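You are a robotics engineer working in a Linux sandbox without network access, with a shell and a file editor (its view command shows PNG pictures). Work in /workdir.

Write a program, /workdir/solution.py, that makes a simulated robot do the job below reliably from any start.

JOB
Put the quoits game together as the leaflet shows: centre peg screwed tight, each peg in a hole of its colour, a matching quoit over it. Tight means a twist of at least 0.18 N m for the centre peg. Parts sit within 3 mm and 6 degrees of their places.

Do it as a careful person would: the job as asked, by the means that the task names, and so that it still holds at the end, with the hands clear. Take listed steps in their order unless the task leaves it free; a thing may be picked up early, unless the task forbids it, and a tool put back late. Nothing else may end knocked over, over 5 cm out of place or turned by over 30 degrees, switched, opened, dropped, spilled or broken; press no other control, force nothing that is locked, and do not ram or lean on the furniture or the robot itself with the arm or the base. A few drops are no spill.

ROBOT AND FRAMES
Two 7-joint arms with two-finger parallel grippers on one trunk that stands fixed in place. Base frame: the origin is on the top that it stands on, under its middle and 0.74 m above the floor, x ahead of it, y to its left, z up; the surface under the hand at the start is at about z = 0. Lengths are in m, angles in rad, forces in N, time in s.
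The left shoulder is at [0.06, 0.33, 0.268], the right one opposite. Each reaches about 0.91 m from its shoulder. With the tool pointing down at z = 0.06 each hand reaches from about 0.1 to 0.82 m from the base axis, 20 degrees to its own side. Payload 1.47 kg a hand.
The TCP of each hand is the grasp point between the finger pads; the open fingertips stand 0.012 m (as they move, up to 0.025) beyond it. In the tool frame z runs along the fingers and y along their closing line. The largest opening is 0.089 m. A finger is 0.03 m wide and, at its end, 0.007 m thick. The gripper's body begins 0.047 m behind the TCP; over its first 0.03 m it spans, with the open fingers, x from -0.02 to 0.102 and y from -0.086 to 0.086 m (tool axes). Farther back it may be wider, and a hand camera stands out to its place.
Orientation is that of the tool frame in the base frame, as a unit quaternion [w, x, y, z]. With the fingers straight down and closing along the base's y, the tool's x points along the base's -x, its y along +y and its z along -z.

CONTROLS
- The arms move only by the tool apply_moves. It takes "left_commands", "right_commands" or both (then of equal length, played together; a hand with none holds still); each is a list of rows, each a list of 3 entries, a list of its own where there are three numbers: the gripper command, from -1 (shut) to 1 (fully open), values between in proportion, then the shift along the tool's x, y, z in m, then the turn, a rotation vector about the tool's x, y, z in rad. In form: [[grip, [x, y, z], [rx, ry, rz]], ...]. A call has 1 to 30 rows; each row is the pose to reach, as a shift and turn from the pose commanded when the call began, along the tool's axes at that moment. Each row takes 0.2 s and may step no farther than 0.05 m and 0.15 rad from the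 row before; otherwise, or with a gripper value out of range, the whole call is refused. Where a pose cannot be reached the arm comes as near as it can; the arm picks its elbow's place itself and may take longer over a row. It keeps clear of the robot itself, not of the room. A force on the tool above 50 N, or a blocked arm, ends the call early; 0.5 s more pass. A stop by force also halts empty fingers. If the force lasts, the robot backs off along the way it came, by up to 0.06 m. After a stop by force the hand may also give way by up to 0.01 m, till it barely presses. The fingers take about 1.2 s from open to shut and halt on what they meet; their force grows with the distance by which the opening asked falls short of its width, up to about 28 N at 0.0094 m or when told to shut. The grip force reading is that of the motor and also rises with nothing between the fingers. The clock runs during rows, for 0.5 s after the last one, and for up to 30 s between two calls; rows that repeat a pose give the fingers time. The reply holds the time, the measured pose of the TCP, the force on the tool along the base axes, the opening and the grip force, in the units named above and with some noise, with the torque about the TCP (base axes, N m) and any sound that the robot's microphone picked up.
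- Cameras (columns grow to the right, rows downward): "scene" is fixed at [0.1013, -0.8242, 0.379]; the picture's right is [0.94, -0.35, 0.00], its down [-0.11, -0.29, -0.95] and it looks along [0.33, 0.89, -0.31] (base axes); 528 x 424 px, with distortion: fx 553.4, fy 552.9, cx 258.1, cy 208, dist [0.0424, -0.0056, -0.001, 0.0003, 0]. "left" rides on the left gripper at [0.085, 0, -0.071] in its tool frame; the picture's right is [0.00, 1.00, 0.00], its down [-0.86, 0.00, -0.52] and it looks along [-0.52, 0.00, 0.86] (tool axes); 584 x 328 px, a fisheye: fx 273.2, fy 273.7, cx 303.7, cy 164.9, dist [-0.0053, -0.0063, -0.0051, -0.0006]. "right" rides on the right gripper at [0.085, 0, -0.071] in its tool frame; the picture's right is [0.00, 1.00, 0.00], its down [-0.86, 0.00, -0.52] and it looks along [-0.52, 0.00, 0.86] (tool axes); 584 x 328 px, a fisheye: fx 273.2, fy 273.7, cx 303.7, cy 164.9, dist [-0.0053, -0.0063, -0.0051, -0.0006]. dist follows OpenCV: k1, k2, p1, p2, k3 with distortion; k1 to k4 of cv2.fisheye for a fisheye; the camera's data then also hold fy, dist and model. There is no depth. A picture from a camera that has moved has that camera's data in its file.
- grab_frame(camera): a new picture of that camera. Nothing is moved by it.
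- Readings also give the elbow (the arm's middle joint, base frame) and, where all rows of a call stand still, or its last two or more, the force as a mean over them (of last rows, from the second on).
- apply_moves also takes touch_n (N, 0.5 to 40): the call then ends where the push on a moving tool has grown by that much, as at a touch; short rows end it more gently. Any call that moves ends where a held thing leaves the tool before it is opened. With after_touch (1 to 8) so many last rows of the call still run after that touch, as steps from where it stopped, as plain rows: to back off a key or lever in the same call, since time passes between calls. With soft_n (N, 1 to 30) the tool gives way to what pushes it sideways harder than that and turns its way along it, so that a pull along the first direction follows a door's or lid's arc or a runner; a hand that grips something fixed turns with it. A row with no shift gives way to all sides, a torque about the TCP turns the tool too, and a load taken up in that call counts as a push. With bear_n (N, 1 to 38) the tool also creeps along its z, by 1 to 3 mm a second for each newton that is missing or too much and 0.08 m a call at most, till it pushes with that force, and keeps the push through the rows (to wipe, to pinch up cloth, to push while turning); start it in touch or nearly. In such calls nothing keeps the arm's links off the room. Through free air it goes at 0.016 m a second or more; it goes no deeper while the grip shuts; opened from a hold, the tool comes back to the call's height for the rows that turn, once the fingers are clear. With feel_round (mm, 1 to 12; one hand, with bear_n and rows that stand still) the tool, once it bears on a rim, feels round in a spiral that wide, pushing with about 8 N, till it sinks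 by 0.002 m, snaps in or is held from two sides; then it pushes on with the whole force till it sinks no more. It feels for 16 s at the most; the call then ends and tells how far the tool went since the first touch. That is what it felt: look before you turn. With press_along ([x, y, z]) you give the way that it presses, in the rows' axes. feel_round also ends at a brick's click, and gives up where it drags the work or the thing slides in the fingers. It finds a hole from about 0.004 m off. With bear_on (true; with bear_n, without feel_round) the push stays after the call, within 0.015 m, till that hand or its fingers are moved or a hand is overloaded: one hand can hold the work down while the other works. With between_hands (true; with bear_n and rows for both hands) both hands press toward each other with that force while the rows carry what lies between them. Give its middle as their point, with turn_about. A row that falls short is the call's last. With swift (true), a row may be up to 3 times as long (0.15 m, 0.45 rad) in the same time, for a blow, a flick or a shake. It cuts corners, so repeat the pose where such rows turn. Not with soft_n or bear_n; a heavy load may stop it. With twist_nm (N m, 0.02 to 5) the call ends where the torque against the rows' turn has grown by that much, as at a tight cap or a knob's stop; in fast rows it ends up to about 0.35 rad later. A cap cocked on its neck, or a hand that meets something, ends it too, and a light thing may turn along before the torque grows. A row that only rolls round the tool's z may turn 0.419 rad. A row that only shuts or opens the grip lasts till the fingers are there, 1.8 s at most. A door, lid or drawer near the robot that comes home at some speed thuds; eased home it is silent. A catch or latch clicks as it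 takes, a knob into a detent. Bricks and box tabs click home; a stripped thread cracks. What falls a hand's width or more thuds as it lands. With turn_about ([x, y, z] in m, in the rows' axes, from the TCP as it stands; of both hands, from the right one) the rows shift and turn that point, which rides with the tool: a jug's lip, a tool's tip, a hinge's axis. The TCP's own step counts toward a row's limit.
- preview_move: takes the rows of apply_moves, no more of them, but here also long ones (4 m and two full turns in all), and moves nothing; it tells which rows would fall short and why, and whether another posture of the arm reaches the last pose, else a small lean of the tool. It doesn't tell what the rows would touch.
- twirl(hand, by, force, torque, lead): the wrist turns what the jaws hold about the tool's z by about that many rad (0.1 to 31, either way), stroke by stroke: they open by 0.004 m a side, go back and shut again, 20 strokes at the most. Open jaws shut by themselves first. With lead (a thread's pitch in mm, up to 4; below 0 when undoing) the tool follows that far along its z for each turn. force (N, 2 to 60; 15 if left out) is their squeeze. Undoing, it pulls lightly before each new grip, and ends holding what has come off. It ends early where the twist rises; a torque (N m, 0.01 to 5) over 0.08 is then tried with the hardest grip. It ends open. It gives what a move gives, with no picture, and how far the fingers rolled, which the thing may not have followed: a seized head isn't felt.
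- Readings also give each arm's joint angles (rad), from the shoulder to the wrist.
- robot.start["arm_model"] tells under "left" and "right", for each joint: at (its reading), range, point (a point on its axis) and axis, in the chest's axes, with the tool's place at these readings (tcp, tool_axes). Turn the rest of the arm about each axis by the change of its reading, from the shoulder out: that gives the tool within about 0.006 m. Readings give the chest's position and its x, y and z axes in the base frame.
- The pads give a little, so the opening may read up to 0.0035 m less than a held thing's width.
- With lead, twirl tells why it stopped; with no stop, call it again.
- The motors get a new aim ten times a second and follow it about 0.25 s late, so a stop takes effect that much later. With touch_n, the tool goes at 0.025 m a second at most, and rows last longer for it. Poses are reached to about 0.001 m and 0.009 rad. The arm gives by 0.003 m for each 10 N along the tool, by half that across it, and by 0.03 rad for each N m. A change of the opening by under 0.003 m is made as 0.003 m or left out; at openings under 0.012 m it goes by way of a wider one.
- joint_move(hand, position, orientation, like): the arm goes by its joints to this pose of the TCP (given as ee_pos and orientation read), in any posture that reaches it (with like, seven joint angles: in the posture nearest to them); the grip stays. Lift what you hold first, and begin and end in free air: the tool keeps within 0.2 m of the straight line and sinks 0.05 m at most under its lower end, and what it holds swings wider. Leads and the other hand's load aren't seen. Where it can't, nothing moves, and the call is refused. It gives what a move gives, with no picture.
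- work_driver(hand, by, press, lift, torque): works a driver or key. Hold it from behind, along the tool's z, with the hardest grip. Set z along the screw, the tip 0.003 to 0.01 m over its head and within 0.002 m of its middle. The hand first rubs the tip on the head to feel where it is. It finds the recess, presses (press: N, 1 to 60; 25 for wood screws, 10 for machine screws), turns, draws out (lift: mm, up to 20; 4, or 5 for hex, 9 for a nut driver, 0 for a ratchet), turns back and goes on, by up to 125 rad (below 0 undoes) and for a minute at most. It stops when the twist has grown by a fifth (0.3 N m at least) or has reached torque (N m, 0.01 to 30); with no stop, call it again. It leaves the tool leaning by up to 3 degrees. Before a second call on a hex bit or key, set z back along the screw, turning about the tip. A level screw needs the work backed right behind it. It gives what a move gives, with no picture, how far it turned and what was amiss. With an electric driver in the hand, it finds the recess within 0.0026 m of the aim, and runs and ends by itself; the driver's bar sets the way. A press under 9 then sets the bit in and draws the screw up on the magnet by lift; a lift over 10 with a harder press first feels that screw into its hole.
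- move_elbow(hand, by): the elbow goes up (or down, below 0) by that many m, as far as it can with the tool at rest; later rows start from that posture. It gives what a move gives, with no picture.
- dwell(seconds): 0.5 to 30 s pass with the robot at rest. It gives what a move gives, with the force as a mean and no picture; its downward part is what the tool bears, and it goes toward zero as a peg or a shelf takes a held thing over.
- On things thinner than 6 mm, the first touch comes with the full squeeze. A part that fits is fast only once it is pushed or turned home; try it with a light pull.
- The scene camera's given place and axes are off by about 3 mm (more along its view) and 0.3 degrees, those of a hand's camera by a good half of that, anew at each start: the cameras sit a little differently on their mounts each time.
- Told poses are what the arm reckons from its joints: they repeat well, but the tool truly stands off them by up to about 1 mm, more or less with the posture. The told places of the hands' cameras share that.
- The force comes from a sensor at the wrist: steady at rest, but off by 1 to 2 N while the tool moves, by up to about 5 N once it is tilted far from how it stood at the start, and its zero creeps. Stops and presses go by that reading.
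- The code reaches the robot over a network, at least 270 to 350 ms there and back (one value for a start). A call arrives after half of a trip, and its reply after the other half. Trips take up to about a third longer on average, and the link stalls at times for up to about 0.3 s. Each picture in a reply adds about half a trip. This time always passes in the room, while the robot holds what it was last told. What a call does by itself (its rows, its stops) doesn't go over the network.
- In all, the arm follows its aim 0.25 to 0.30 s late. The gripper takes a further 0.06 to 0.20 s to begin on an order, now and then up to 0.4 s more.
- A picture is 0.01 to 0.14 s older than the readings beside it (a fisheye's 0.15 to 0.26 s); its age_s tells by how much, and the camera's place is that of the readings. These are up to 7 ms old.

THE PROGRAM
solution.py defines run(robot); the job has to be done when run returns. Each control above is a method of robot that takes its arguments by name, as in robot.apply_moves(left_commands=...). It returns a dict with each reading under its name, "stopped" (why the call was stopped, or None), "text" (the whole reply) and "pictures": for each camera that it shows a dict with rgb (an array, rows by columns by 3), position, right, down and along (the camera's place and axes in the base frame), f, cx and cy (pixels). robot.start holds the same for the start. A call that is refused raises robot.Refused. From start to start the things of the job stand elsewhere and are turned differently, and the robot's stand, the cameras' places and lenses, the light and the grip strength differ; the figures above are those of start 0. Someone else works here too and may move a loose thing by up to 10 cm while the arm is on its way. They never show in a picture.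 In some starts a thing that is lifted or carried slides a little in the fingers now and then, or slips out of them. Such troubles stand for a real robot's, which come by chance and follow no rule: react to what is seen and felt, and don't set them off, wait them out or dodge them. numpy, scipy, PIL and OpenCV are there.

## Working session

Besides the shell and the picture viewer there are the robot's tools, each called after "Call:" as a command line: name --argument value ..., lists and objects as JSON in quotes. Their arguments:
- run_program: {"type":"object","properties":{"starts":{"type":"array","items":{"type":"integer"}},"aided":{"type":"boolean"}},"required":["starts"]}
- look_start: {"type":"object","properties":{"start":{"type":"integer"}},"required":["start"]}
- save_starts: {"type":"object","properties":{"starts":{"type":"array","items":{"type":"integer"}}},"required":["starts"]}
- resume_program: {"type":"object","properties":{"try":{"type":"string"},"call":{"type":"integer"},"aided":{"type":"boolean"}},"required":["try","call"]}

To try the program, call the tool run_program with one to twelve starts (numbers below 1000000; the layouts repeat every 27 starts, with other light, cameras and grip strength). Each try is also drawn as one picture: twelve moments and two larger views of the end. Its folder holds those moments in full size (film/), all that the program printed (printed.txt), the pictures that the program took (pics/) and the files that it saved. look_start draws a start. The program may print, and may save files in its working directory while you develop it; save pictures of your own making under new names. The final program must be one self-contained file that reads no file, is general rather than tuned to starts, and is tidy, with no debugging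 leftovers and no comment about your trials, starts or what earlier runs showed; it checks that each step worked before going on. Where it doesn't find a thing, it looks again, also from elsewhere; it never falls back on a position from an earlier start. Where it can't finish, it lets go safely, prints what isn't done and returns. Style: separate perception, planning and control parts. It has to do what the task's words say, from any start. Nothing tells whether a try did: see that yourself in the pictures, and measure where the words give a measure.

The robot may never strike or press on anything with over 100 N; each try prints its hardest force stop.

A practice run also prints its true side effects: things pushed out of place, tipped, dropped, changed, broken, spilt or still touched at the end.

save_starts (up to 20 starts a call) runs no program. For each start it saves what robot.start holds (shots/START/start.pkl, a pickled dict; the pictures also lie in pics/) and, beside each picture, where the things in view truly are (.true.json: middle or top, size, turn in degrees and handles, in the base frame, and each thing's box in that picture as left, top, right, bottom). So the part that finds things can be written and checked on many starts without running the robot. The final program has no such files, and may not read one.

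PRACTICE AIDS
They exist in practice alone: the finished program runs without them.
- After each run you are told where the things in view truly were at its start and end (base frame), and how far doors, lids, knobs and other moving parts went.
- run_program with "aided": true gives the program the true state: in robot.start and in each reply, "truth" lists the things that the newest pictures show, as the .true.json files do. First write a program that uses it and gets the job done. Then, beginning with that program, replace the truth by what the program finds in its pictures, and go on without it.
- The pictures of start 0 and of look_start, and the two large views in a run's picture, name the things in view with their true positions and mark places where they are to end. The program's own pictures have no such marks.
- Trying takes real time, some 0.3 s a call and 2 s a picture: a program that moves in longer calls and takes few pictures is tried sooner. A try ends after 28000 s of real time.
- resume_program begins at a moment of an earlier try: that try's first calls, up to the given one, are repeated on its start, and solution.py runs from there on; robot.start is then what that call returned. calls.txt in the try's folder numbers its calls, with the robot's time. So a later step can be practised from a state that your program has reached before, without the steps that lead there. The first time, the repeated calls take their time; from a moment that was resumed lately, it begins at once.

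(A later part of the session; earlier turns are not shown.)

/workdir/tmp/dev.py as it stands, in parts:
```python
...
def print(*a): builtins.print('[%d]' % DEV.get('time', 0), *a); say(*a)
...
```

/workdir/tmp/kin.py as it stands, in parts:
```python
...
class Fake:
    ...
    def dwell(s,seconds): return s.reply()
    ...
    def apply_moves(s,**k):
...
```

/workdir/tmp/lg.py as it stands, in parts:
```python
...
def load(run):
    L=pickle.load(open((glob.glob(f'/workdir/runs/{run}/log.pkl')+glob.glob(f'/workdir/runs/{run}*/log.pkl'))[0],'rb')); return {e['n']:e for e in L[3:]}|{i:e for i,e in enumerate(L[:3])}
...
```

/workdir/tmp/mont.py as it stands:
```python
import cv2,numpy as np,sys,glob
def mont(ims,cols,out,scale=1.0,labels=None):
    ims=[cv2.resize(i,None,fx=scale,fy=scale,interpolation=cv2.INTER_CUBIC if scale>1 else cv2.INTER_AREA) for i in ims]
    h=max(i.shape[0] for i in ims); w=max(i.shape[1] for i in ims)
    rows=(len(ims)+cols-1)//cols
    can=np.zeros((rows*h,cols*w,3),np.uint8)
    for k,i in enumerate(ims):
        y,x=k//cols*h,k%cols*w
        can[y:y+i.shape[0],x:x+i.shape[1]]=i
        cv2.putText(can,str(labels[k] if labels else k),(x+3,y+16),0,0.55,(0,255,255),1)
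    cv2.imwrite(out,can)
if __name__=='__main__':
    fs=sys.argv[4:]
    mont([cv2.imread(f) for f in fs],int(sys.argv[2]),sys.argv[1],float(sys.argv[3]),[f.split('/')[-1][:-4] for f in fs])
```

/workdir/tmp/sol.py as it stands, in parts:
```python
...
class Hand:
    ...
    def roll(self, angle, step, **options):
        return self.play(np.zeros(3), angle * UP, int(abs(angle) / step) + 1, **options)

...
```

```bash
cd /workdir; awk '{t=substr($0,2,4)+0} t>=690 && t<=872' runs/022_start99/diag.txt | grep -v "  q \[" | cut -c1-170
```

```text
[ 699 p72 c335]   took True 0.0144 28.2
[ 699 p72 c335]  BRING [[0.515, 0.111]]
[ 703 p73 c339]   in hand 0.38 moved [-1.7, 0.6, 0.0] [0.2,-0.5,-0.9]t1/0.1
[ 703 p73 c339]   track h[0.4,0.5,0.0]y-0.7
[ 703 p73 c339]   seat False [-0.3,0.0,0.0]y0.3 [515.2, 111.4]
[ 703 p73 c339]   track h[0.4,0.5,0.0]y-0.7
[ 710 p74 c342]   in hand 0.47 moved [0.5, -0.2, 0.0] [0.3,-0.6,-0.9]t1/0.3
[ 710 p74 c342]   seat False [-0.3,0.0,0.0]y0.3 [515.1, 111.8]
[ 710 p74 c342]   track 
[ 716 p74 c346]    touch True [-0.3, -0.2, 2.5] F [-1.2, 0.1, -1.3]
[ 716 p75 c347]   in hand 0.38 moved [2.5, -1.0, 0.0] [2.7,-0.8,-8.0]t9/0.3
[ 716 p75 c347]   seat True [0.4,0.6,0.0]y0.1 [515.4, 112.4]
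[ 724 p75 c351]    touch True [0.4, 0.6, -0.1] F [-0.4, -0.2, 0.0]
[ 724 p76 c352]   in hand 0.37 moved [-0.4, 0.2, 0.0] [2.4,0.0,-7.0]t10/0.5
[ 724 p76 c352]   seat False [0.4,0.6,0.0]y0.1 [515.4, 112.4]
[ 724 p76 c352]   track 
[ 724 p76 c352]   let go at [515.4, 113.1, 20.0] F [-0.4, -0.2, 0.0]
[ 728 p77 c355]   seat True [0.7,1.0,0.0]y-0.1 [515.5, 112.3]
[ 728 p77 c355]   seated blue quoit 0.71 off [-0.0, 1.4] lean 0.0 [2.5,0.7,-5.0]t12/0.0
[ 728 p77 c355] VERIFY 8
[ 728 p77 c355]  LOOK AT [0.48 0.33 0.02]
[ 734 p78 c358]   track h[2.6,0.1,0.0]y-0.7 ub[-0.2,-0.4,-0.0]y0.2 lb[-0.2,-0.4,0.0]y0.1
[ 734 p78 c358]   seat True [-0.4,-0.7,0.0]y0.0 [390.9, 200.3]
[ 734 p78 c358]   seated red peg 0.19 off [0.1, -0.1] lean 3.5 [-45.2,-12.9,12.9]t106/3.5
[ 734 p78 c358]   seat True [0.1,-0.4,-0.0]y0.0 [604.8, 234.6]
[ 734 p78 c358]   seated red peg 0.00 off [-0.0, -0.0] lean 0.9 [13.2,-87.1,44.0]t90/0.9
[ 734 p78 c358]   seat True [-0.8,0.6,0.0]y0.2 [514.5, 112.0]
[ 734 p78 c358]   seated blue peg 0.00 off [0.0, 0.0] lean 0.7 [-61.9,-24.0,36.0]t101/0.7
[ 734 p78 c358]   seat True [-0.6,-0.1,-0.0]y0.2 [480.1, 324.5]
[ 734 p78 c358]   seated blue peg 0.00 off [0.0, 0.0] lean 0.0 [-8.9,-86.5,44.0]t90/0.0
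[ 734 p78 c358]   seat True [-0.6,-0.1,0.0]y0.2 [480.1, 324.5]
[ 734 p78 c358]   seated blue quoit 0.75 off [0.8, 0.9] lean 0.0 [0.9,-0.6,0.0]
[ 734 p78 c358]  LOOK AT [0.51 0.11 0.02]
[ 737 p79 c360]   track ub[-0.4,0.1,0.0]y0.1
[ 737 p79 c360]   seat True [-0.1,-0.2,0.0]y-0.1 [391.2, 201.1]
[ 737 p79 c360]   seated red peg 0.17 off [-0.1, -0.1] lean 3.9 [-49.1,-14.1,12.9]t106/3.9
[ 737 p79 c360]   seat True [-0.4,0.4,0.0]y0.1 [514.7, 111.8]
[ 737 p79 c360]   seated blue peg 0.00 off [0.0, 0.0] lean 0.0 [-62.3,-24.2,36.0]t101/0.0
[ 737 p79 c360]   seat True [-0.4,-0.2,0.0]y0.1 [480.4, 324.5]
[ 737 p79 c360]   seated blue peg 0.20 off [0.0, -0.0] lean 0.5 [-8.8,-87.0,44.0]t90/0.5
[ 737 p79 c360]   seat True [-0.4,0.4,0.0]y0.1 [514.7, 111.8]
[ 737 p79 c360]   seated blue quoit 0.66 off [-0.8, 2.6] lean 0.0 [0.9,1.4,-5.0]t12/0.0
[ 737 p79 c360] Trouble: the blue quoit does not sit right
[ 737 p79 c360] TAKE blue quoit left cost 5.3 at [0.514 0.114 0.03 ] tilt 50 q [ 0.8  0.2  0.   2.1 -0.9  1.2  2.3]
[ 755 p80 c369]   track h[-0.2,-0.2,-0.0]y-0.6 lb[-0.3,-0.1,0.0]y0.3 bq[0.7,1.6,-5.0]t12/0.0
[ 766 p80 c373]   took True 0.0133 27.8
[ 766 p80 c373]  BRING [[0.515, 0.111]]
[ 768 p81 c375]   in hand 0.25 moved [0.2, 1.5, 0.0] [0.2,1.8,-4.2]t12/0.3
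[ 768 p81 c375]   track h[-1.1,0.0,-0.0]y-0.4 lb[-0.2,0.3,0.0]y0.3
[ 768 p81 c375]   seat True [-0.8,-0.0,-0.0]y0.2 [514.4, 111.3]
[ 771 p82 c377]   in hand 0.36 moved [1.1, 1.5, 0.0] [0.9,2.5,-4.7]t12/0.2
[ 771 p82 c377]   track h[0.3,0.0,-0.0]y-0.7 lb[-0.2,-0.1,0.0]y0.4
[ 771 p82 c377]   seat True [-1.4,0.0,0.0]y-0.0 [513.5, 111.4]
[ 778 p83 c380]   in hand 0.30 moved [0.1, 0.1, 0.0] [1.6,2.3,-4.1]t12/0.2
[ 778 p83 c380]   seat True [-0.7,-0.0,0.0]y0.3 [514.7, 111.8]
[ 785 p83 c384]    touch True [0.8, 0.8, 0.8] F [-0.2, -1.0, 0.8]
[ 785 p84 c385]   in hand 0.31 moved [-0.3, -0.4, 0.0] [1.4,1.1,-5.0]t12/0.3
[ 785 p84 c385]   seat True [-0.9,-0.2,0.0]y0.5 [514.9, 111.6]
[ 785 p84 c385]   let go at [515.4, 112.1, 20.0] F [-0.2, -1.0, 0.8]
[ 789 p85 c388]   seat True [-0.9,0.3,0.0]y0.3 [514.7, 111.7]
[ 789 p85 c388]   seated blue quoit 0.47 off [1.5, -0.3] lean 0.0 [2.2,0.4,-5.0]t12/0.0
[ 789 p85 c388] VERIFY 8
[ 789 p85 c388]  LOOK AT [0.48 0.32 0.02]
[ 803 p86 c394]   track h[2.6,-0.2,0.0]y-0.6 ub[-0.6,-0.7,-0.0]y0.2 lb[-0.6,-0.7,0.0]y0.1
[ 803 p86 c394]   seat True [-0.8,-1.0,-0.0]y0.1 [390.6, 200.0]
[ 803 p86 c394]   seated red peg 0.19 off [0.2, -0.1] lean 3.6 [-45.5,-13.3,12.9]t106/3.6
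[ 803 p86 c394]   seat True [-0.3,-0.8,0.0]y0.1 [604.3, 234.3]
[ 803 p86 c394]   seated red peg 0.00 off [-0.0, -0.0] lean 0.8 [12.9,-87.3,44.0]t90/0.8
[ 803 p86 c394]   seat True [-1.1,0.4,0.0]y0.2 [514.2, 111.8]
[ 803 p86 c394]   seated blue peg 0.00 off [0.0, 0.0] lean 0.6 [-62.3,-24.1,36.0]t101/0.6
[ 803 p86 c394]   seat True [-0.9,-0.4,0.0]y0.2 [479.9, 324.2]
[ 803 p86 c394]   seated blue peg 0.00 off [0.0, 0.0] lean 0.0 [-9.1,-86.8,44.0]t90/0.0
[ 803 p86 c394]   seat True [-0.8,-0.4,0.0]y0.2 [479.9, 324.2]
[ 803 p86 c394]   seated blue quoit 0.71 off [0.9, 1.0] lean 0.0 [0.8,-0.8,0.0]
[ 803 p86 c394]  LOOK AT [0.51 0.11 0.02]
[ 808 p87 c396]   track h[0.9,0.2,0.0]y-0.8 ub[0.3,0.3,0.0]y0.1 lb[0.3,0.3,-0.0]y0.1
[ 808 p87 c396]   seat True [0.2,0.6,0.0]y0.1 [391.5, 201.5]
[ 808 p87 c396]   seated red peg 0.17 off [-0.1, -0.2] lean 4.0 [-48.9,-13.7,12.9]t106/4.0
[ 808 p87 c396]   seat True [0.5,0.5,0.0]y0.1 [605.1, 235.7]
[ 808 p87 c396]   seated red peg 0.00 off [0.0, -0.0] lean 0.7 [14.6,-85.6,44.0]t90/0.7
[ 808 p87 c396]   seat True [-0.1,0.7,0.0]y0.1 [515.1, 112.0]
[ 808 p87 c396]   seated blue peg 0.00 off [0.0, 0.0] lean 0.0 [-61.9,-24.0,36.0]t101/0.0
[ 808 p87 c396]   seat True [-0.1,0.5,0.0]y0.1 [480.8, 325.2]
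[ 808 p87 c396]   seated blue peg 0.22 off [-0.0, -0.0] lean 0.5 [-8.1,-86.3,44.0]t90/0.5
[ 808 p87 c396]   seat True [-0.0,0.7,-0.0]y0.1 [515.1, 112.0]
[ 808 p87 c396]   seated blue quoit 0.69 off [0.6, -0.3] lean 0.0 [1.6,0.7,-5.0]t12/0.0
[ 808 p87 c396]  LOOK AT [0.6  0.24 0.02]
[ 811 p88 c398]   track h[-0.3,-0.8,0.0]y-0.4 ub[-0.8,0.6,0.0]y0.1
[ 811 p88 c398]   seat True [-0.4,-0.6,0.0]y0.5 [604.2, 235.2]
[ 811 p88 c398]   seated red peg 0.00 off [0.0, 0.0] lean 0.0 [13.2,-85.8,44.0]t90/0.0
[ 811 p88 c398]   seat True [-0.9,0.5,-0.0]y0.1 [479.9, 325.1]
[ 811 p88 c398]   seated blue peg 0.00 off [0.0, 0.0] lean 0.0 [-9.1,-85.9,44.0]t90/0.0
[ 811 p88 c398]   seat True [-0.4,-0.6,0.0]y0.5 [604.1, 235.2]
[ 811 p88 c398]   seated red quoit 0.80 off [-0.9, -0.6] lean 0.0 [-0.8,-0.4,0.0]
[ 811 p88 c398]  LOOK AT [0.39 0.2  0.02]
[ 814 p89 c400]   track lb[0.1,-0.6,-0.0]y0.2
[ 814 p89 c400]   seat True [0.4,-0.5,0.0]y0.2 [391.8, 200.2]
[ 814 p89 c400]   seated red peg 0.00 off [0.0, 0.0] lean 0.0 [-47.2,-11.8,13.0]t106/0.0
[ 814 p89 c400]   seat True [-0.2,-0.6,0.0]y0.3 [515.3, 110.8]
[ 814 p89 c400]   seated blue peg 0.00 off [-0.0, -0.0] lean 0.9 [-62.2,-25.8,36.0]t101/0.9
[ 814 p89 c400]   seat True [0.4,-0.5,0.0]y0.2 [391.8, 200.2]
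[ 814 p89 c400]   seated red quoit 0.73 off [-0.5, 0.1] lean 0.0 [0.3,0.4,0.0]
[ 814 p89 c400]  LOOK AT [0.48 0.32 0.01]
[ 817 p90 c402]   track lb[-0.8,-0.4,0.0]y0.1
[ 817 p90 c402]   seat True [-1.1,-0.6,0.0]y-0.1 [390.2, 200.6]
[ 817 p90 c402]   seated red peg 0.19 off [0.2, -0.1] lean 4.2 [-45.4,-12.9,12.9]t106/4.2
[ 817 p90 c402]   seat True [-0.5,-0.3,-0.0]y-0.1 [604.2, 234.5]
[ 817 p90 c402]   seated red peg 0.00 off [-0.0, -0.0] lean 0.9 [12.7,-87.2,44.0]t90/0.9
[ 817 p90 c402]   seat True [-1.2,0.3,0.0]y0.2 [514.1, 111.7]
[ 817 p90 c402]   seated blue peg 0.00 off [0.0, 0.0] lean 0.8 [-62.2,-24.2,36.0]t101/0.8
[ 817 p90 c402]   seat True [-1.0,-0.2,-0.0]y0.2 [479.6, 324.4]
[ 817 p90 c402]   seated blue peg 0.00 off [0.0, 0.0] lean 0.0 [-9.4,-86.6,44.0]t90/0.0
[ 817 p90 c402]  LOOK AT [0.48 0.32 0.  ]
[ 826 p91 c406]   track h[-1.4,-0.1,0.0]y-0.3 ub[-0.1,0.2,0.0]y0.6 lb[-0.1,0.2,0.0]y0.1
[ 826 p91 c406]   seat True [0.2,0.2,-0.0]y0.1 [391.6, 201.1]
[ 826 p91 c406]   seated red peg 0.00 off [0.0, -0.0] lean 0.5 [-47.2,-11.3,13.0]t106/0.5
[ 826 p91 c406]   seat True [-0.5,-0.0,0.0]y0.1 [604.1, 235.1]
[ 826 p91 c406]   seated red peg 0.00 off [0.0, 0.0] lean 0.0 [13.1,-85.9,44.0]t90/0.0
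[ 826 p91 c406]   seat True [-0.8,-0.2,0.0]y0.6 [515.1, 111.3]
[ 826 p91 c406]   seated blue peg 0.00 off [-0.0, 0.0] lean 1.2 [-62.8,-24.2,36.0]t101/1.2
[ 826 p91 c406]   seat True [-0.8,0.3,0.0]y0.6 [479.2, 324.8]
[ 826 p91 c406]   seated blue peg 0.48 off [0.1, -0.1] lean 3.5 [-7.7,-88.3,43.9]t90/3.5
[ 826 p91 c406]  LOOK AT [0.52 0.11 0.01]
[ 829 p92 c408]   track h[-1.2,-0.3,0.0]y-0.5 lb[-0.9,-0.3,0.0]y0.2
[ 829 p92 c408]   seat True [-1.1,-0.3,0.0]y0.2 [390.3, 200.4]
[ 829 p92 c408]   seated red peg 0.19 off [-0.1, -0.2] lean 4.4 [-50.1,-15.2,12.9]t106/4.4
[ 829 p92 c408]   seat True [-0.8,-0.1,0.0]y0.2 [603.8, 235.2]
[ 829 p92 c408]   seated red peg 0.00 off [0.0, -0.0] lean 0.9 [13.5,-86.2,44.0]t90/0.9
[ 829 p92 c408]   seat True [-1.3,0.0,0.0]y0.3 [514.2, 111.4]
[ 829 p92 c408]   seated blue peg 0.00 off [0.0, 0.0] lean 0.0 [-62.8,-24.6,36.0]t101/0.0
[ 829 p92 c408]  LOOK AT [0.51 0.11 0.01]
[ 836 p93 c412]   track lb[0.3,-0.2,0.0]y0.2
[ 836 p93 c412]   seat True [0.2,-0.2,0.0]y0.2 [391.5, 200.6]
[ 836 p93 c412]   seated red peg 0.36 off [-0.0, 0.1] lean 4.2 [-47.8,-7.7,12.9]t106/4.2
[ 836 p93 c412]   seat True [0.3,-0.2,0.0]y0.2 [604.9, 235.1]
[ 836 p93 c412]   seated red peg 0.59 off [0.1, 0.1] lean 3.8 [16.0,-83.4,43.9]t90/3.8
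[ 836 p93 c412]   seat True [-0.2,-0.3,0.0]y0.1 [514.8, 111.0]
[ 836 p93 c412]   seated blue peg 0.00 off [0.0, 0.0] lean 0.3 [-62.0,-24.8,36.0]t101/0.3
[ 836 p93 c412]  LOOK AT [0.51 0.11 0.01]
[ 847 p94 c418]   track h[-0.6,0.0,0.0]y-0.3 ub[-0.1,-0.1,-0.0]y0.1 lb[-0.1,-0.1,-0.0]y0.4
[ 847 p94 c418]   seat True [-0.2,0.5,0.0]y0.4 [391.2, 200.9]
[ 847 p94 c418]   seated red peg 0.20 off [-0.1, -0.2] lean 3.9 [-49.4,-14.1,12.9]t106/3.9
[ 847 p94 c418]   seat True [-0.3,0.4,0.0]y0.1 [514.8, 111.8]
[ 847 p94 c418]   seated blue peg 0.28 off [0.1, 0.1] lean 4.7 [-58.6,-22.1,35.8]t101/4.7
[ 847 p94 c418]  LOOK AT [0.39 0.2  0.01]
[ 858 p95 c424]   track lb[0.1,-0.7,0.0]y0.1
[ 858 p95 c424]   seat True [0.1,-0.7,-0.0]y0.2 [391.5, 200.1]
[ 858 p95 c424]   seated red peg 0.00 off [0.0, 0.0] lean 0.0 [-47.5,-11.9,13.0]t106/0.0
[ 858 p95 c424]   seat True [-0.3,-0.7,0.0]y0.3 [515.3, 110.7]
[ 858 p95 c424]   seated blue peg 0.00 off [-0.0, -0.0] lean 0.7 [-62.1,-25.7,36.0]t101/0.7
[ 858 p95 c424]  LOOK AT [0.39 0.2  0.  ]
[ 862 p96 c426]   track ub[0.0,-0.4,0.0]y0.2 lb[0.0,-0.4,0.0]y0.1
[ 862 p96 c426]   seat True [0.0,-0.4,0.0]y0.1 [391.4, 200.5]
[ 862 p96 c426]   seated red peg 0.00 off [0.0, 0.0] lean 0.0 [-47.6,-11.5,13.0]t106/0.0
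[ 862 p96 c426]   seat True [-0.2,-0.5,0.0]y0.2 [515.0, 110.8]
[ 862 p96 c426]   seated blue peg 0.31 off [-0.0, -0.2] lean 4.6 [-62.2,-29.2,35.8]t101/4.6
[ 862 p96 c426]  LOOK AT [0.39 0.2  0.01]
[ 871 p97 c430]   track 
[ 871 p97 c430]   seat True [-1.3,-0.2,0.0]y0.0 [390.1, 200.8]
[ 871 p97 c430]   seated red peg 0.15 off [-0.0, -0.1] lean 2.5 [-49.6,-13.4,13.0]t106/2.5
[ 871 p97 c430] Trouble: not seen in place: red peg, blue peg
```

```bash
cd /workdir/tmp; python3 - <<'EOF'
from lg import *
L=load('022_start99')
last=None
for n,e in L.items():
    if n<30 or n>78: continue
    s=[(t['name'][0],*np.round(np.array(t['centre'])*1000).astype(int).tolist(),int(t['tilt'])) for t in e['truth'] if t['name'] in('red peg','blue peg') and not (abs(t['centre'][2]-.055)<.0005 and t['tilt']==0)]
    if s!=last: print(n,s)
    last=s
EOF
grep -n "TAKE\|press\|touch\|seated" ../runs/022_start99/diag.txt | awk '{t=$2+0} t>=330 && t<=700' | cut -c1-150
```

```text
30 []
38 [('b', 470, 326, 158, 0)]
39 [('b', 469, 327, 75, 1)]
40 [('b', 470, 327, 53, 0)]
42 [('r', 606, 257, 158, 0), ('b', 470, 327, 53, 0)]
43 [('r', 606, 257, 76, 0), ('b', 470, 327, 53, 0)]
44 [('r', 606, 257, 53, 0), ('b', 470, 327, 53, 0)]
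46 [('b', 537, 121, 159, 0), ('r', 606, 257, 53, 0), ('b', 470, 327, 53, 0)]
47 [('b', 537, 123, 75, 0), ('r', 606, 257, 53, 0), ('b', 470, 327, 53, 0)]
48 [('b', 536, 121, 53, 0), ('r', 606, 257, 53, 0), ('b', 470, 327, 53, 0)]
50 [('b', 536, 121, 53, 0), ('r', 400, 190, 158, 0), ('r', 606, 257, 53, 0), ('b', 470, 327, 53, 0)]
51 [('b', 536, 121, 53, 0), ('r', 401, 191, 75, 0), ('r', 606, 257, 53, 0), ('b', 470, 327, 53, 0)]
52 [('b', 536, 121, 53, 0), ('r', 401, 191, 66, 0), ('r', 606, 257, 53, 0), ('b', 470, 327, 53, 0)]
53 [('b', 536, 121, 53, 0), ('r', 401, 191, 53, 0), ('r', 607, 257, 53, 0), ('b', 470, 327, 53, 0)]
57 [('b', 576, 139, 20, 99), ('r', 393, 198, 57, 3), ('r', 606, 240, 53, 1), ('b', 478, 323, 53, 2)]
58 [('b', 574, 135, 17, 102), ('r', 441, 205, 41, 107), ('r', 591, 321, 9, 90), ('b', 489, 411, 9, 90)]
59 [('b', 574, 135, 17, 102), ('r', 439, 212, 40, 105), ('r', 591, 321, 9, 90), ('b', 489, 411, 9, 90)]
60 [('b', 574, 135, 17, 102), ('r', 439, 212, 40, 106), ('r', 591, 321, 9, 90), ('b', 489, 411, 9, 90)]
75 [('b', 576, 136, 17, 101), ('r', 439, 212, 40, 106), ('r', 591, 321, 9, 90), ('b', 489, 411, 9, 90)]
76 [('b', 577, 136, 17, 101), ('r', 439, 212, 40, 106), ('r', 591, 321, 9, 90), ('b', 489, 411, 9, 90)]
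91:[ 334 p36 c162] TAKE blue peg left cost 0.1 at [0.553 0.35  0.055] tilt 0 q [-0.   0.1 -0.   2.   0.   1.  -0.2]
100:[ 364 p39 c176]    touch True [0.5, 0.0, 0.0] F [-0.2, -0.6, 0.1]
101:[ 366 p39 c177]    press True [0.7, 0.0, 0.0]
104:[ 370 p40 c180]   seated blue peg 1.00 off [-0.0, -0.0] lean 0.2 [-1.4,-0.1,-0.0]
105:[ 370 p40 c180] TAKE red peg left cost 0.1 at [0.6   0.37  0.055] tilt 0 q [-0.1  0.3 -0.   1.8  0.   1.1 -0.2]
114:[ 402 p43 c194]    touch True [-0.0, 0.8, -0.0] F [0.1, -0.7, 0.1]
115:[ 404 p43 c195]    press True [-0.1, 0.8, -0.0]
118:[ 408 p44 c198]   seated red peg 1.00 off [-0.0, -0.0] lean 0.1 [-1.3,0.1,-0.0]
119:[ 408 p44 c198] TAKE blue peg left cost 0.1 at [0.69  0.412 0.055] tilt 0 q [-0.1  0.6 -0.   1.3  0.   1.2 -0. ]
128:[ 447 p47 c216]    touch True [-0.0, 0.5, -0.0] F [-0.1, -1.0, 0.1]
129:[ 448 p47 c217]    press True [0.0, 0.3, -0.0]
132:[ 452 p48 c220]   seated blue peg 1.00 off [-0.0, -0.0] lean 0.1 [-1.4,0.4,-0.0]
133:[ 452 p48 c220] TAKE red peg left cost 0.1 at [0.646 0.392 0.055] tilt 0 q [-0.1  0.4 -0.   1.6  0.   1.1 -0. ]
142:[ 484 p51 c235]    touch True [0.0, 0.1, 12.5] F [0.0, -0.7, -0.6]
145:[ 493 p52 c240]    touch True [0.4, 0.2, 1.8] F [0.3, -0.5, 0.0]
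146:[ 494 p52 c241]    press True [0.4, 0.1, 1.8]
149:[ 498 p53 c244]   seated red peg 1.00 off [-0.0, 0.0] lean 0.4 [-1.6,0.3,-0.0]
150:[ 498 p53 c244] TAKE red quoit right cost 3.0 at [0.174 0.137 0.01 ] tilt 50 q [ 1.1  0.7 -0.   1.4  0.6  1.7 -2.5]
160:[ 554 p56 c265]    touch True [-0.6, 1.1, 0.7] F [-0.9, 0.1, -1.2]
164:[ 558 p57 c268]    touch True [0.1, -0.1, 0.1] F [-0.9, -0.1, -0.7]
167:[ 566 p58 c273]    touch True [-0.4, 0.3, 0.1] F [-1.1, 0.5, -0.7]
172:[ 570 p60 c277]   seated red quoit 0.71 off [-1.5, -0.5] lean 0.0 [-0.5,0.3,0.0]
173:[ 570 p60 c277] TAKE red quoit left cost 3.1 at [0.408 0.075 0.01 ] tilt 50 q [ 0.9  0.5  0.   1.8 -0.7  1.5  2.5]
185:[ 616 p63 c296]    touch True [0.4, -0.4, 0.2] F [-0.4, -0.8, 0.2]
190:[ 620 p65 c300]   seated red quoit 0.68 off [-0.7, -0.8] lean 0.0 [-0.9,-0.9,-0.0]
191:[ 620 p65 c300] TAKE blue quoit left cost 3.0 at [ 0.196 -0.067  0.01 ] tilt 50 q [ 0.7  0.6  0.4  1.6  0.3  1.6 -2.5]
201:[ 661 p68 c317]    touch True [0.1, -0.1, 2.2] F [0.2, -0.1, -0.3]
204:[ 666 p69 c320]    touch True [-0.1, 0.3, 0.5] F [0.3, -0.3, -0.5]
209:[ 670 p71 c324]   seated blue quoit 0.68 off [1.3, 1.4] lean 0.0 [0.3,-0.0,0.0]
210:[ 670 p71 c324] TAKE blue quoit right cost 3.7 at [0.256 0.252 0.01 ] tilt 50 q [ 1.4  0.4  0.   2.  -1.2  0.9  2.1]
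```

```bash
cd /workdir/tmp; sed -n 149,173p ../runs/022_start99/diag.txt | cut -c1-160; sed -n 255,274p ../runs/022_start99/calls.txt | tr '\n' ';'; python3 - <<'EOF'
from lg import *
L=load('022_start99')
for n in (53,55,56,57,58,59):
    e=L[n]; print(n,e['camera'],[(t['name'],np.round(t['centre'],3).tolist(),t['yaw'],t['tilt']) for t in e['truth'] if 'bar' in t['name'] or 'centre' in t['name'] or t['name']=='red quoit'], e['st']['right_ee_pos'],e['st']['right_joint angles'],e['st']['right_wrist_force'])
EOF
python3 lg.py 022_start99 55,56,57,58 2 584
```

```text
[ 498 p53 c244]   seated red peg 1.00 off [-0.0, 0.0] lean 0.4 [-1.6,0.3,-0.0]
[ 498 p53 c244] TAKE red quoit right cost 3.0 at [0.174 0.137 0.01 ] tilt 50 q [ 1.1  0.7 -0.   1.4  0.6  1.7 -2.5]
[ 520 p54 c251]   track bq[-0.1,0.1,0.0] rq[0.2,0.8,0.0]
[ 531 p54 c255]   took True 0.0137 27.6
[ 531 p54 c255]  BRING [[0.4, 0.191], [0.605, 0.257]]
[ 542 p55 c260]   in hand 0.60 moved [-0.0, 0.0, 0.0] [-0.3,0.2,1.7]t3/0.3
[ 542 p55 c260]   track h[2.3,-3.6,0.0]y-2.6 ub[0.3,0.7,0.0]y-0.3 rq[0.2,1.0,0.0] bq[2.4,3.9,0.0]
[ 542 p55 c260]   seat True [0.1,0.1,-0.0]y-0.3 [400.2, 191.3]
[ 545 p55 c261]   q [ 1.3  0.8 -0.   1.3 -0.7  1.6  2.2]
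[ 550 p56 c263]   in hand 0.59 moved [0.0, -0.0, 0.0] [0.3,0.2,-0.0]t3/0.5
[ 550 p56 c263]   seat True [0.4,0.1,0.0]y-0.4 [400.8, 191.5]
[ 554 p56 c265]    touch True [-0.6, 1.1, 0.7] F [-0.9, 0.1, -1.2]
[ 554 p57 c266]   in hand 0.58 moved [0.3, -0.3, 0.0] [0.7,-0.7,-1.0]t2/0.4
[ 554 p57 c266]   seat True [2.8,-1.1,0.0]y0.7 [397.5, 194.2]
[ 556 p57 c267]    SOUND {'heard': 'thud'}
[ 558 p57 c268]    touch True [0.1, -0.1, 0.1] F [-0.9, -0.1, -0.7]
[ 558 p58 c269]   in hand 0.55 moved [-0.3, 0.3, 0.0] [0.3,0.4,-1.0]t2/0.3
[ 558 p58 c269]   seat True [-0.4,-0.6,0.0]y0.4 [391.4, 199.9]
[ 566 p58 c273]    touch True [-0.4, 0.3, 0.1] F [-1.1, 0.5, -0.7]
[ 566 p59 c274]   in hand 0.62 moved [-0.3, 0.3, 0.0] [-0.3,0.5,-1.0]t2/0.2
[ 566 p59 c274]   seat True [0.2,-0.1,0.0]y0.1 [391.9, 200.8]
[ 566 p59 c274]   let go at [390.7, 200.5, 20.0] F [-1.1, 0.5, -0.7]
[ 570 p60 c277]   seat True [0.6,0.1,0.0]y0.2 [392.0, 200.8]
[ 570 p60 c277]   seated red quoit 0.71 off [-1.5, -0.5] lean 0.0 [-0.5,0.3,0.0]
[ 570 p60 c277] TAKE red quoit left cost 3.1 at [0.408 0.075 0.01 ] tilt 50 q [ 0.9  0.5  0.   1.8 -0.7  1.5  2.5]
255 531.3 s apply_moves;256 532.9 s joint_move;257 537.1 s joint_move;258 541.2 s joint_move;259 542.4 s joint_move;260 542.7 s grab_frame;261 544.7 s apply_moves;262 549.5 s apply_moves;263 549.9 s grab_frame;264 552.0 s apply_moves;265 554.2 s apply_moves;266 554.5 s grab_frame;267 556.5 s apply_moves;268 558.5 s apply_moves;269 558.8 s grab_frame;270 561.0 s apply_moves;271 562.3 s apply_moves;272 563.5 s apply_moves;273 565.6 s apply_moves;274 566.0 s grab_frame;53 left [('lower bar', [0.503, 0.224, 0.016], 18.0, 0), ('upper bar', [0.503, 0.224, 0.01], 108.0, 0), ('red quoit', [0.173, 0.136, 0.007], 33.0, 0), ('red quoit', [0.408, 0.074, 0.007], 123.0, 0), ('centre peg',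 [0.503, 0.224, 0.079], 57.0, 0)] [0.4173, 0.1003, 0.6651] [0.901, 0.199, -0.03, 0.752, 0.005, 1.497, 0.0] [0.5, -0.5, -0.2]
55 right [('lower bar', [0.503, 0.224, 0.016], 18.0, 0), ('upper bar', [0.503, 0.224, 0.01], 108.0, 0), ('red quoit', [0.4, 0.191, 0.132], 156.0, 3), ('red quoit', [0.408, 0.074, 0.007], 123.0, 0), ('centre peg', [0.503, 0.224, 0.079], 57.0, 0)] [0.3698, 0.1714, 0.1565] [1.333, 0.782, -0.042, 1.267, -0.723, 1.573, 2.222] [-0.6, -0.1, -0.8]
56 right [('lower bar', [0.503, 0.224, 0.016], 18.0, 0), ('upper bar', [0.503, 0.224, 0.01], 108.0, 0), ('red quoit', [0.401, 0.191, 0.039], 156.0, 3), ('red quoit', [0.408, 0.074, 0.007], 123.0, 0), ('centre peg', [0.503, 0.224, 0.079], 57.0, 0)] [0.3712, 0.1717, 0.0618] [1.307, 0.935, -0.012, 1.271, -0.756, 1.47, 2.332] [-1.0, -0.1, -1.4]
57 right [('lower bar', [0.5, 0.217, 0.016], 11.0, 0), ('upper bar', [0.499, 0.218, 0.01], 101.0, 0), ('red quoit', [0.4, 0.193, 0.028], 156.0, 2), ('red quoit', [0.408, 0.074, 0.007], 123.0, 0), ('centre peg', [0.5, 0.217, 0.079], 51.0, 0)] [0.3704, 0.1728, 0.0506] [1.302, 0.949, -0.01, 1.271, -0.749, 1.449, 2.339] [-0.9, 0.1, -1.2]
58 right [('lower bar', [0.498, 0.218, 0.016], 9.0, 0), ('upper bar', [0.498, 0.218, 0.01], 99.0, 0), ('red quoit', [0.397, 0.194, 0.028], 156.0, 2), ('red quoit', [0.408, 0.074, 0.007], 123.0, 0), ('centre peg', [0.498, 0.218, 0.079], 49.0, 0)] [0.3671, 0.1747, 0.0506] [1.312, 0.962, -0.012, 1.253, -0.75, 1.466, 2.34] [-0.9, -0.1, -0.7]
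59 right [('lower bar', [0.498, 0.218, 0.016], 9.0, 0), ('upper bar', [0.498, 0.218, 0.01], 99.0, 0), ('red quoit', [0.391, 0.2, 0.028], 156.0, 2), ('red quoit', [0.408, 0.074, 0.007], 123.0, 0), ('centre peg', [0.498, 0.218, 0.079], 49.0, 0)] [0.3608, 0.1805, 0.0507] [1.325, 0.979, -0.01, 1.222, -0.742, 1.484, 2.339] [-1.1, 0.5, -0.7]
```

View /workdir/tmp/a.jpg

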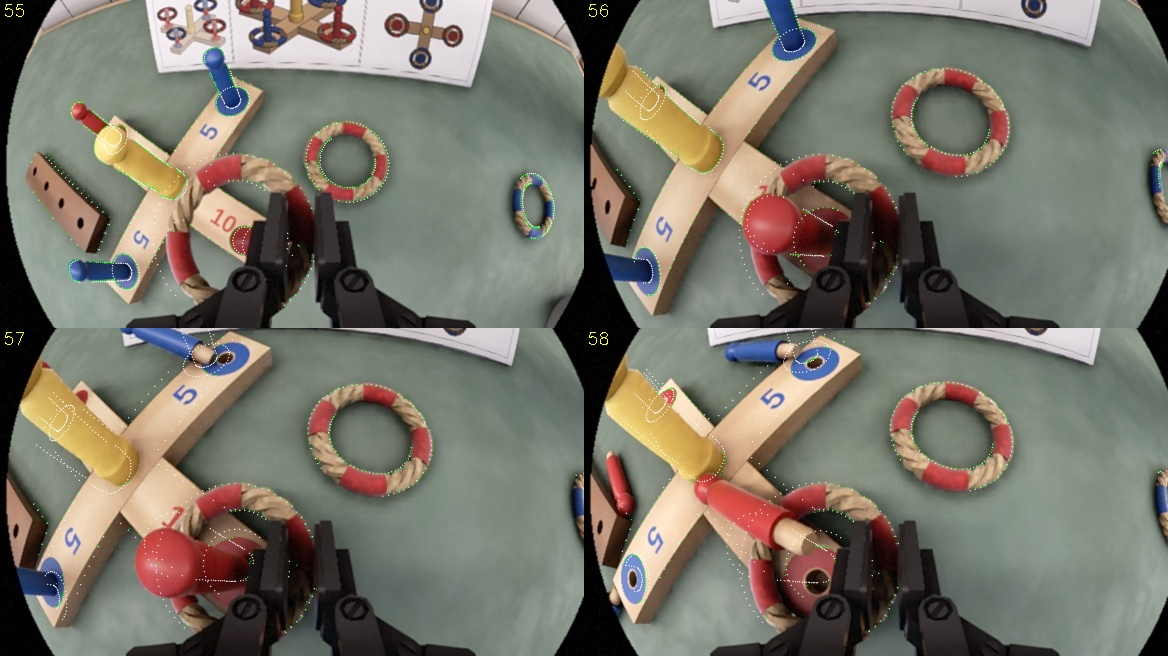

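```bash
cd /workdir; grep -n "twist\|roll 0.04" runs/022_start99/diag.txt | cut -c1-150 | tail -8; cat > solution.py <<'EOF'
import numpy as np
from scipy.spatial.transform import Rotation
def show(tag, r):
    T = r.get("truth", [])
    print(tag, r.get("right_ee_pos"), r.get("right_wrist_force"), r.get("right_moment"), r.get("right_finger_gap"), (r.get("stopped") or "")[:20], r.get("heard", ""),
          [(t["name"][:6], *np.round(np.array(t["centre"]) * 1000).astype(int).tolist(), int(t["yaw"]), int(t["tilt"])) for t in T if "peg" in t["name"] and "holder" not in t["name"] or "lower" in t["name"]])
def run(robot):
    s = robot.start
    show("start", s)
    R = Rotation.from_quat(np.roll(s["right_orientation"], -1)).as_matrix()
    show("pic", robot.grab_frame(camera="right"))
    robot.grab_frame(camera="scene")
    down = R.T @ [0, 0, -0.001]
    for k in range(7):
        show("move", robot.apply_moves(right_commands=[[-1, down.tolist(), [0, 0, 0]]] * 2))
        show("pic", robot.grab_frame(camera="right"))
    robot.grab_frame(camera="scene")
EOF
```

```text
87:[ 326 p36 c157]    roll 0.04  [501.8, 223.9, 97.7] F [-4.4, 0.5, 8.2] M [0.08, 0.15, 0.15] 0.025
88:[ 327 p36 c158]    roll 0.04  [502.8, 223.8, 97.7] F [-2.9, 0.5, 7.4] M [-0.09, 0.08, 0.18] 0.0246
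89:[ 329 p36 c159]    roll 0.04  [503.0, 223.8, 97.6] F [-2.2, -0.1, 7.7] M [0.1, 0.08, 0.24] 0.0246
90:[ 329 p36 c159]   twist 0.30
```

Call:
resume_program --try "022_start99" --call 264 --aided true

```text
start 99: the program ran to its end; ended at 567 s after 17 calls; force stops 0; side effects: quoit ring red is still touched; picture: runs/023_start99/film.png
truly, at the start (base frame, m): lower bar middle [0.397, 0.231, 0.016], turned 42.0 degrees; upper bar middle [0.38, 0.479, 0.01], turned 61.0 degrees; blue peg middle [0.691, 0.413, 0.055], turned -156.0 degrees; blue quoit middle [0.258, 0.251, 0.007], turned 152.0 degrees; red peg middle [0.645, 0.393, 0.055], turned -156.0 degrees; red quoit middle [0.173, 0.136, 0.007], turned 33.0 degrees; red peg middle [0.599, 0.373, 0.055], turned -156.0 degrees; red quoit middle [0.408, 0.074, 0.007], turned 123.0 degrees; blue peg middle [0.553, 0.353, 0.055], turned -156.0 degrees; blue quoit middle [0.194, -0.071, 0.007], turned 33.0 degrees; centre peg middle [0.622, 0.584, 0.014], turned -144.0 degrees; leaflet middle [0.581, -0.051, 0.133], turned -135.0 degrees; peg holder middle [0.622, 0.383, 0.011], turned -156.0 degrees
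truly, at the end (base frame, m): lower bar middle [0.503, 0.224, 0.016], turned 18.0 degrees; upper bar middle [0.503, 0.224, 0.01], turned 108.0 degrees; blue peg middle [0.536, 0.121, 0.053], turned 171.0 degrees; blue quoit middle [0.258, 0.251, 0.007], turned 152.0 degrees; red peg middle [0.401, 0.192, 0.053], turned 170.0 degrees; red quoit middle [0.4, 0.193, 0.028], turned 156.0 degrees; red peg middle [0.606, 0.257, 0.053], turned -160.0 degrees; red quoit middle [0.408, 0.074, 0.007], turned 123.0 degrees; blue peg middle [0.47, 0.327, 0.053], turned -159.0 degrees; blue quoit middle [0.194, -0.071, 0.007], turned 33.0 degrees; centre peg middle [0.503, 0.224, 0.079], turned 57.0 degrees; leaflet middle [0.581, -0.051, 0.133], turned -135.0 degrees; peg holder middle [0.621, 0.383, 0.011], turned -156.0 degrees
] 0.0133   [('lower ', 503, 224, 16, 18, 0), ('blue p', 536, 121, 53, 171, 0), ('red pe', 401, 191, 53, 170, 0), ('red pe', 606, 257, 53, -160, 0), ('blue p', 470, 327, 53, -159, 0), ('centre', 503, 224, 79, 57, 0)]
pic None None None None   [('lower ', 503, 224, 16, 18, 0), ('blue p', 536, 121, 53, 171, 0), ('red pe', 401, 191, 53, 170, 0), ('red pe', 606, 257, 53, -160, 0), ('blue p', 470, 327, 53, -159, 0), ('centre', 503, 224, 79, 57, 0)]
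move [0.3707, 0.1727, 0.0505] [-1.3, -0.2, 0.6] [-0.03, -0.18, 0.12] 0.0133   [('lower ', 503, 224, 16, 18, 0), ('blue p', 536, 121, 53, 171, 0), ('red pe', 401, 191, 53, 170, 0), ('red pe', 606, 257, 53, -160, 0), ('blue p', 470, 327, 53, -159, 0), ('centre', 503, 224, 79, 57, 0)]
pic None None None None   [('lower ', 503, 224, 16, 18, 0), ('blue p', 536, 121, 53, 171, 0), ('red pe', 401, 191, 53, 170, 0), ('red pe', 606, 257, 53, -160, 0), ('blue p', 470, 327, 53, -159, 0), ('centre', 503, 224, 79, 57, 0)]
move [0.3707, 0.1727, 0.0505] [-1.4, -0.5, 2.1] [-0.05, -0.17, 0.1] 0.0133   [('lower ', 503, 224, 16, 18, 0), ('blue p', 536, 121, 53, 171, 0), ('red pe', 401, 191, 53, 170, 0), ('red pe', 606, 257, 53, -160, 0), ('blue p', 470, 327, 53, -159, 0), ('centre', 503, 224, 79, 57, 0)]
pic None None None None   [('lower ', 503, 224, 16, 18, 0), ('blue p', 536, 121, 53, 171, 0), ('red pe', 401, 191, 53, 170, 0), ('red pe', 606, 257, 53, -160, 0), ('blue p', 470, 327, 53, -159, 0), ('centre', 503, 224, 79, 57, 0)]
move [0.3707, 0.1727, 0.0505] [-2.0, -1.3, 3.9] [0.01, -0.15, 0.12] 0.0133   [('lower ', 503, 224, 16, 18, 0), ('blue p', 536, 121, 53, 171, 0), ('red pe', 401, 191, 53, 170, 0), ('red pe', 606, 257, 53, -160, 0), ('blue p', 470, 327, 53, -159, 0), ('centre', 503, 224, 79, 57, 0)]
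pic None None None None   [('lower ', 503, 224, 16, 18, 0), ('blue p', 536, 121, 53, 171, 0), ('red pe', 401, 191, 53, 170, 0), ('red pe', 606, 257, 53, -160, 0), ('blue p', 470, 327, 53, -159, 0), ('centre', 503, 224, 79, 57, 0)]
move [0.3705, 0.1727, 0.0504] [-2.4, -1.9, 5.4] [-0.09, -0.16, 0.1] 0.0133   [('lower ', 503, 224, 16, 18, 0), ('blue p', 536, 121, 53, 171, 0), ('red pe', 401, 191, 53, 170, 0), ('red pe', 606, 257, 53, -160, 0), ('blue p', 470, 327, 53, -159, 0), ('centre', 503, 224, 79, 57, 0)]
pic None None None None   [('lower ', 503, 224, 16, 18, 0), ('blue p', 536, 121, 53, 171, 0), ('red pe', 401, 192, 53, 170, 0), ('red pe', 606, 257, 53, -160, 0), ('blue p', 470, 327, 53, -159, 0), ('centre', 503, 224, 79, 57, 0)]
```

```bash
cd /workdir; cut -c1-150 runs/023_start99/printed.txt | grep -v "^pic"; cat > solution.py <<'EOF'
import numpy as np
from scipy.spatial.transform import Rotation
def show(tag, r):
    T = r.get("truth", [])
    print(tag, r.get("time_s"), r.get("right_ee_pos"), r.get("right_wrist_force"), (r.get("stopped") or "")[:40], r.get("heard", ""),
          "" if tag != "pic" else [(*np.round(np.array(t["centre"]) * 1000).astype(int).tolist(), int(t["yaw"]), int(t["tilt"])) for t in T if "peg" in t["name"] and "holder" not in t["name"] or "lower" in t["name"]])
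def run(robot):
    s = robot.start
    show("start", s)
    print(s["text"][:900])
    for k in range(4):
        show("pic", robot.grab_frame(camera="right"))
        robot.grab_frame(camera="scene")
        show("dwell", robot.dwell(seconds=0.5))
EOF
```

```text
start [0.3707, 0.1717, 0.0532] [-0.9, -0.1, -1.3] [-0.08, -0.19, 0.11] 0.0133   [('lower ', 503, 224, 16, 18, 0), ('blue p', 536, 121, 53, 171, 0), ('
move [0.3709, 0.1716, 0.0523] [-1.3, 0.0, -1.3] [-0.09, -0.23, 0.13] 0.0129   [('lower ', 503, 224, 16, 18, 0), ('blue p', 536, 121, 53, 171, 0), ('re
move [0.3707, 0.1721, 0.0517] [-0.9, 0.0, -1.2] [-0.09, -0.19, 0.1] 0.0133   [('lower ', 503, 224, 16, 18, 0), ('blue p', 536, 121, 53, 171, 0), ('red
move [0.3708, 0.1722, 0.0508] [-0.7, 0.0, -1.5] [-0.12, -0.19, 0.07] 0.0133   [('lower ', 503, 224, 16, 18, 0), ('blue p', 536, 121, 53, 171, 0), ('re
move [0.3707, 0.1727, 0.0505] [-1.3, -0.2, 0.6] [-0.03, -0.18, 0.12] 0.0133   [('lower ', 503, 224, 16, 18, 0), ('blue p', 536, 121, 53, 171, 0), ('re
move [0.3707, 0.1727, 0.0505] [-1.4, -0.5, 2.1] [-0.05, -0.17, 0.1] 0.0133   [('lower ', 503, 224, 16, 18, 0), ('blue p', 536, 121, 53, 171, 0), ('red
move [0.3707, 0.1727, 0.0505] [-2.0, -1.3, 3.9] [0.01, -0.15, 0.12] 0.0133   [('lower ', 503, 224, 16, 18, 0), ('blue p', 536, 121, 53, 171, 0), ('red
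move [0.3705, 0.1727, 0.0504] [-2.4, -1.9, 5.4] [-0.09, -0.16, 0.1] 0.0133   [('lower ', 503, 224, 16, 18, 0), ('blue p', 536, 121, 53, 171, 0), ('red
```

Call:
resume_program --try "022_start99" --call 265 --aided true

```text
start 99: the program ran to its end; ended at 564 s after 12 calls; force stops 0; side effects: quoit ring red is still touched; picture: runs/024_start99/film.png
truly, at the start (base frame, m): lower bar middle [0.397, 0.231, 0.016], turned 42.0 degrees; upper bar middle [0.38, 0.479, 0.01], turned 61.0 degrees; blue peg middle [0.691, 0.413, 0.055], turned -156.0 degrees; blue quoit middle [0.258, 0.251, 0.007], turned 152.0 degrees; red peg middle [0.645, 0.393, 0.055], turned -156.0 degrees; red quoit middle [0.173, 0.136, 0.007], turned 33.0 degrees; red peg middle [0.599, 0.373, 0.055], turned -156.0 degrees; red quoit middle [0.408, 0.074, 0.007], turned 123.0 degrees; blue peg middle [0.553, 0.353, 0.055], turned -156.0 degrees; blue quoit middle [0.194, -0.071, 0.007], turned 33.0 degrees; centre peg middle [0.622, 0.584, 0.014], turned -144.0 degrees; leaflet middle [0.581, -0.051, 0.133], turned -135.0 degrees; peg holder middle [0.622, 0.383, 0.011], turned -156.0 degrees
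truly, at the end (base frame, m): lower bar middle [0.498, 0.218, 0.016], turned 9.0 degrees; upper bar middle [0.498, 0.218, 0.01], turned 99.0 degrees; blue peg middle [0.574, 0.135, 0.017], turned -57.0 degrees; blue quoit middle [0.258, 0.251, 0.007], turned 152.0 degrees; red peg middle [0.441, 0.202, 0.041], turned -8.0 degrees; red quoit middle [0.4, 0.192, 0.028], turned 156.0 degrees; red peg middle [0.591, 0.321, 0.009], turned 99.0 degrees; red quoit middle [0.408, 0.074, 0.007], turned 123.0 degrees; blue peg middle [0.489, 0.411, 0.009], turned 7.0 degrees; blue quoit middle [0.194, -0.071, 0.007], turned 33.0 degrees; centre peg middle [0.498, 0.218, 0.079], turned 49.0 degrees; leaflet middle [0.581, -0.051, 0.133], turned -135.0 degrees; peg holder middle [0.621, 0.383, 0.011], turned -156.0 degrees
start 554.2 [0.3703, 0.1728, 0.0506] [-0.9, 0.1, -1.2] stopped in row 6 (right hand): the force  
time_s: 554.2
left_ee_pos: [0.2907, 0.2461, 0.6266]
left_orientation: [0.02, 0.978, -0.171, 0.118]
left_wrist_force: [-0.2, -0.6, 0.2]
left_moment: [0.07, 0.0, 0.03]
left_finger_gap: 0.0324
left_grip_force: 0.1
left_joint angles: [0.323, -0.449, 0.012, 1.253, 0.007, 2.098, -0.009]
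left_elbow: [-0.016, 0.3551, 0.5551]
right_ee_pos: [0.3703, 0.1728, 0.0506]
right_orientation: [0.152, 0.846, -0.329, 0.392]
right_wrist_force: [-0.9, 0.1, -1.2]
right_moment: [-0.11, -0.21, 0.1]
right_finger_gap: 0.0133
right_grip_force: 28.0
right_joint angles: [1.302, 0.949, -0.01, 1.271, -0.749, 1.449, 2.339]
right_elbow: [0.1321, -0.0709, 0.3959]
right joints allow a turn about the tool's z of: [1.047, -5.411]
chest position: [-0.0, 0.0002, 0.2681]
chest axes: [[1.0, 0.0, 0.0], [0.0, 1.0, 0.0], [0.0, 0.0, 1.0]]
stopped in row 6 (right hand): the force on the tool changed by as much as was asked; the comman
pic None None None   [(501, 217, 16, 12, 0), (576, 139, 20, -48, 100), (393, 193, 53, 179, 1), (607, 240, 53, -153, 1), (478, 322, 53, 162, 2), (501, 217, 79, 52, 0)]
dwell 556.6 [0.3707, 0.1719, 0.0508] [-1.4, -0.1, -0.9]  thud 
pic None None None   [(498, 218, 16, 9, 0), (574, 135, 17, -57, 102), (441, 202, 42, -8, 108), (591, 321, 9, 99, 90), (489, 411, 9, 7, 90), (498, 218, 79, 49, 0)]
dwell 559.1 [0.3707, 0.172, 0.0508] [-1.3, -0.3, -0.8]   
pic None None None   [(498, 218, 16, 9, 0), (574, 135, 17, -57, 102), (441, 202, 41, -8, 108), (591, 321, 9, 99, 90), (489, 411, 9, 7, 90), (498, 218, 79, 49, 0)]
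dwell 561.5 [0.3707, 0.1721, 0.0508] [-1.2, -0.1, -0.8]   
pic None None None   [(498, 218, 16, 9, 0), (574, 135, 17, -57, 102), (441, 202, 41, -8, 108), (591, 321, 9, 99, 90), (489, 411, 9, 7, 90), (498, 218, 79, 49, 0)]
dwell 563.9 [0.3707, 0.1721, 0.0508] [-1.4, 0.0, -0.7]
```

```bash
cd /workdir; cat > tmp/probe99.py <<'EOF'
import numpy as np
from scipy.spatial.transform import Rotation
def state(r):
    return [(*np.round(np.array(t["centre"]) * 1000).astype(int).tolist(), int(t["yaw"]), int(t["tilt"])) for t in r.get("truth", []) if t["name"] in ("red peg", "blue peg", "lower bar")]
def run(robot):
    s = robot.start
    R = Rotation.from_quat(np.roll(s["right_orientation"], -1)).as_matrix()
    home = np.array(s["right_ee_pos"]); pos = home
    first = state(robot.grab_frame(camera="right")); rng = np.random.default_rng(SEED)
    def go(target, n, **k):
        d = R.T @ (target - pos)
        return robot.apply_moves(right_commands=[[-1, (d * min((i + 1) / n, 1)).tolist(), [0, 0, 0]] for i in range(n + 1)], **k)
    out = []
    for k in range(N):
        off = np.r_[rng.normal(0, 0.0005, 2), 0]
        r = go(home + off - [0, 0, 0.011], int(0.011 / STEP) + 1, touch_n=TOUCH); pos = np.array(r["right_ee_pos"])
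        out.append("%.1f" % r["right_wrist_force"][2])
        r = go(home + off, 1); pos = np.array(r["right_ee_pos"])
        if k % 3 == 2 or r.get("heard"):
            now = state(robot.grab_frame(camera="right"))
            if now != first:
                print(k, now); 
                if max(t[4] for t in now) > 20: break
                first = now
    print("touches", k + 1, " ".join(out))
EOF
(echo "SEED,N,STEP,TOUCH=0,45,0.0012,2.5"; cat tmp/probe99.py) > solution.py
```

```text
(no output)
```

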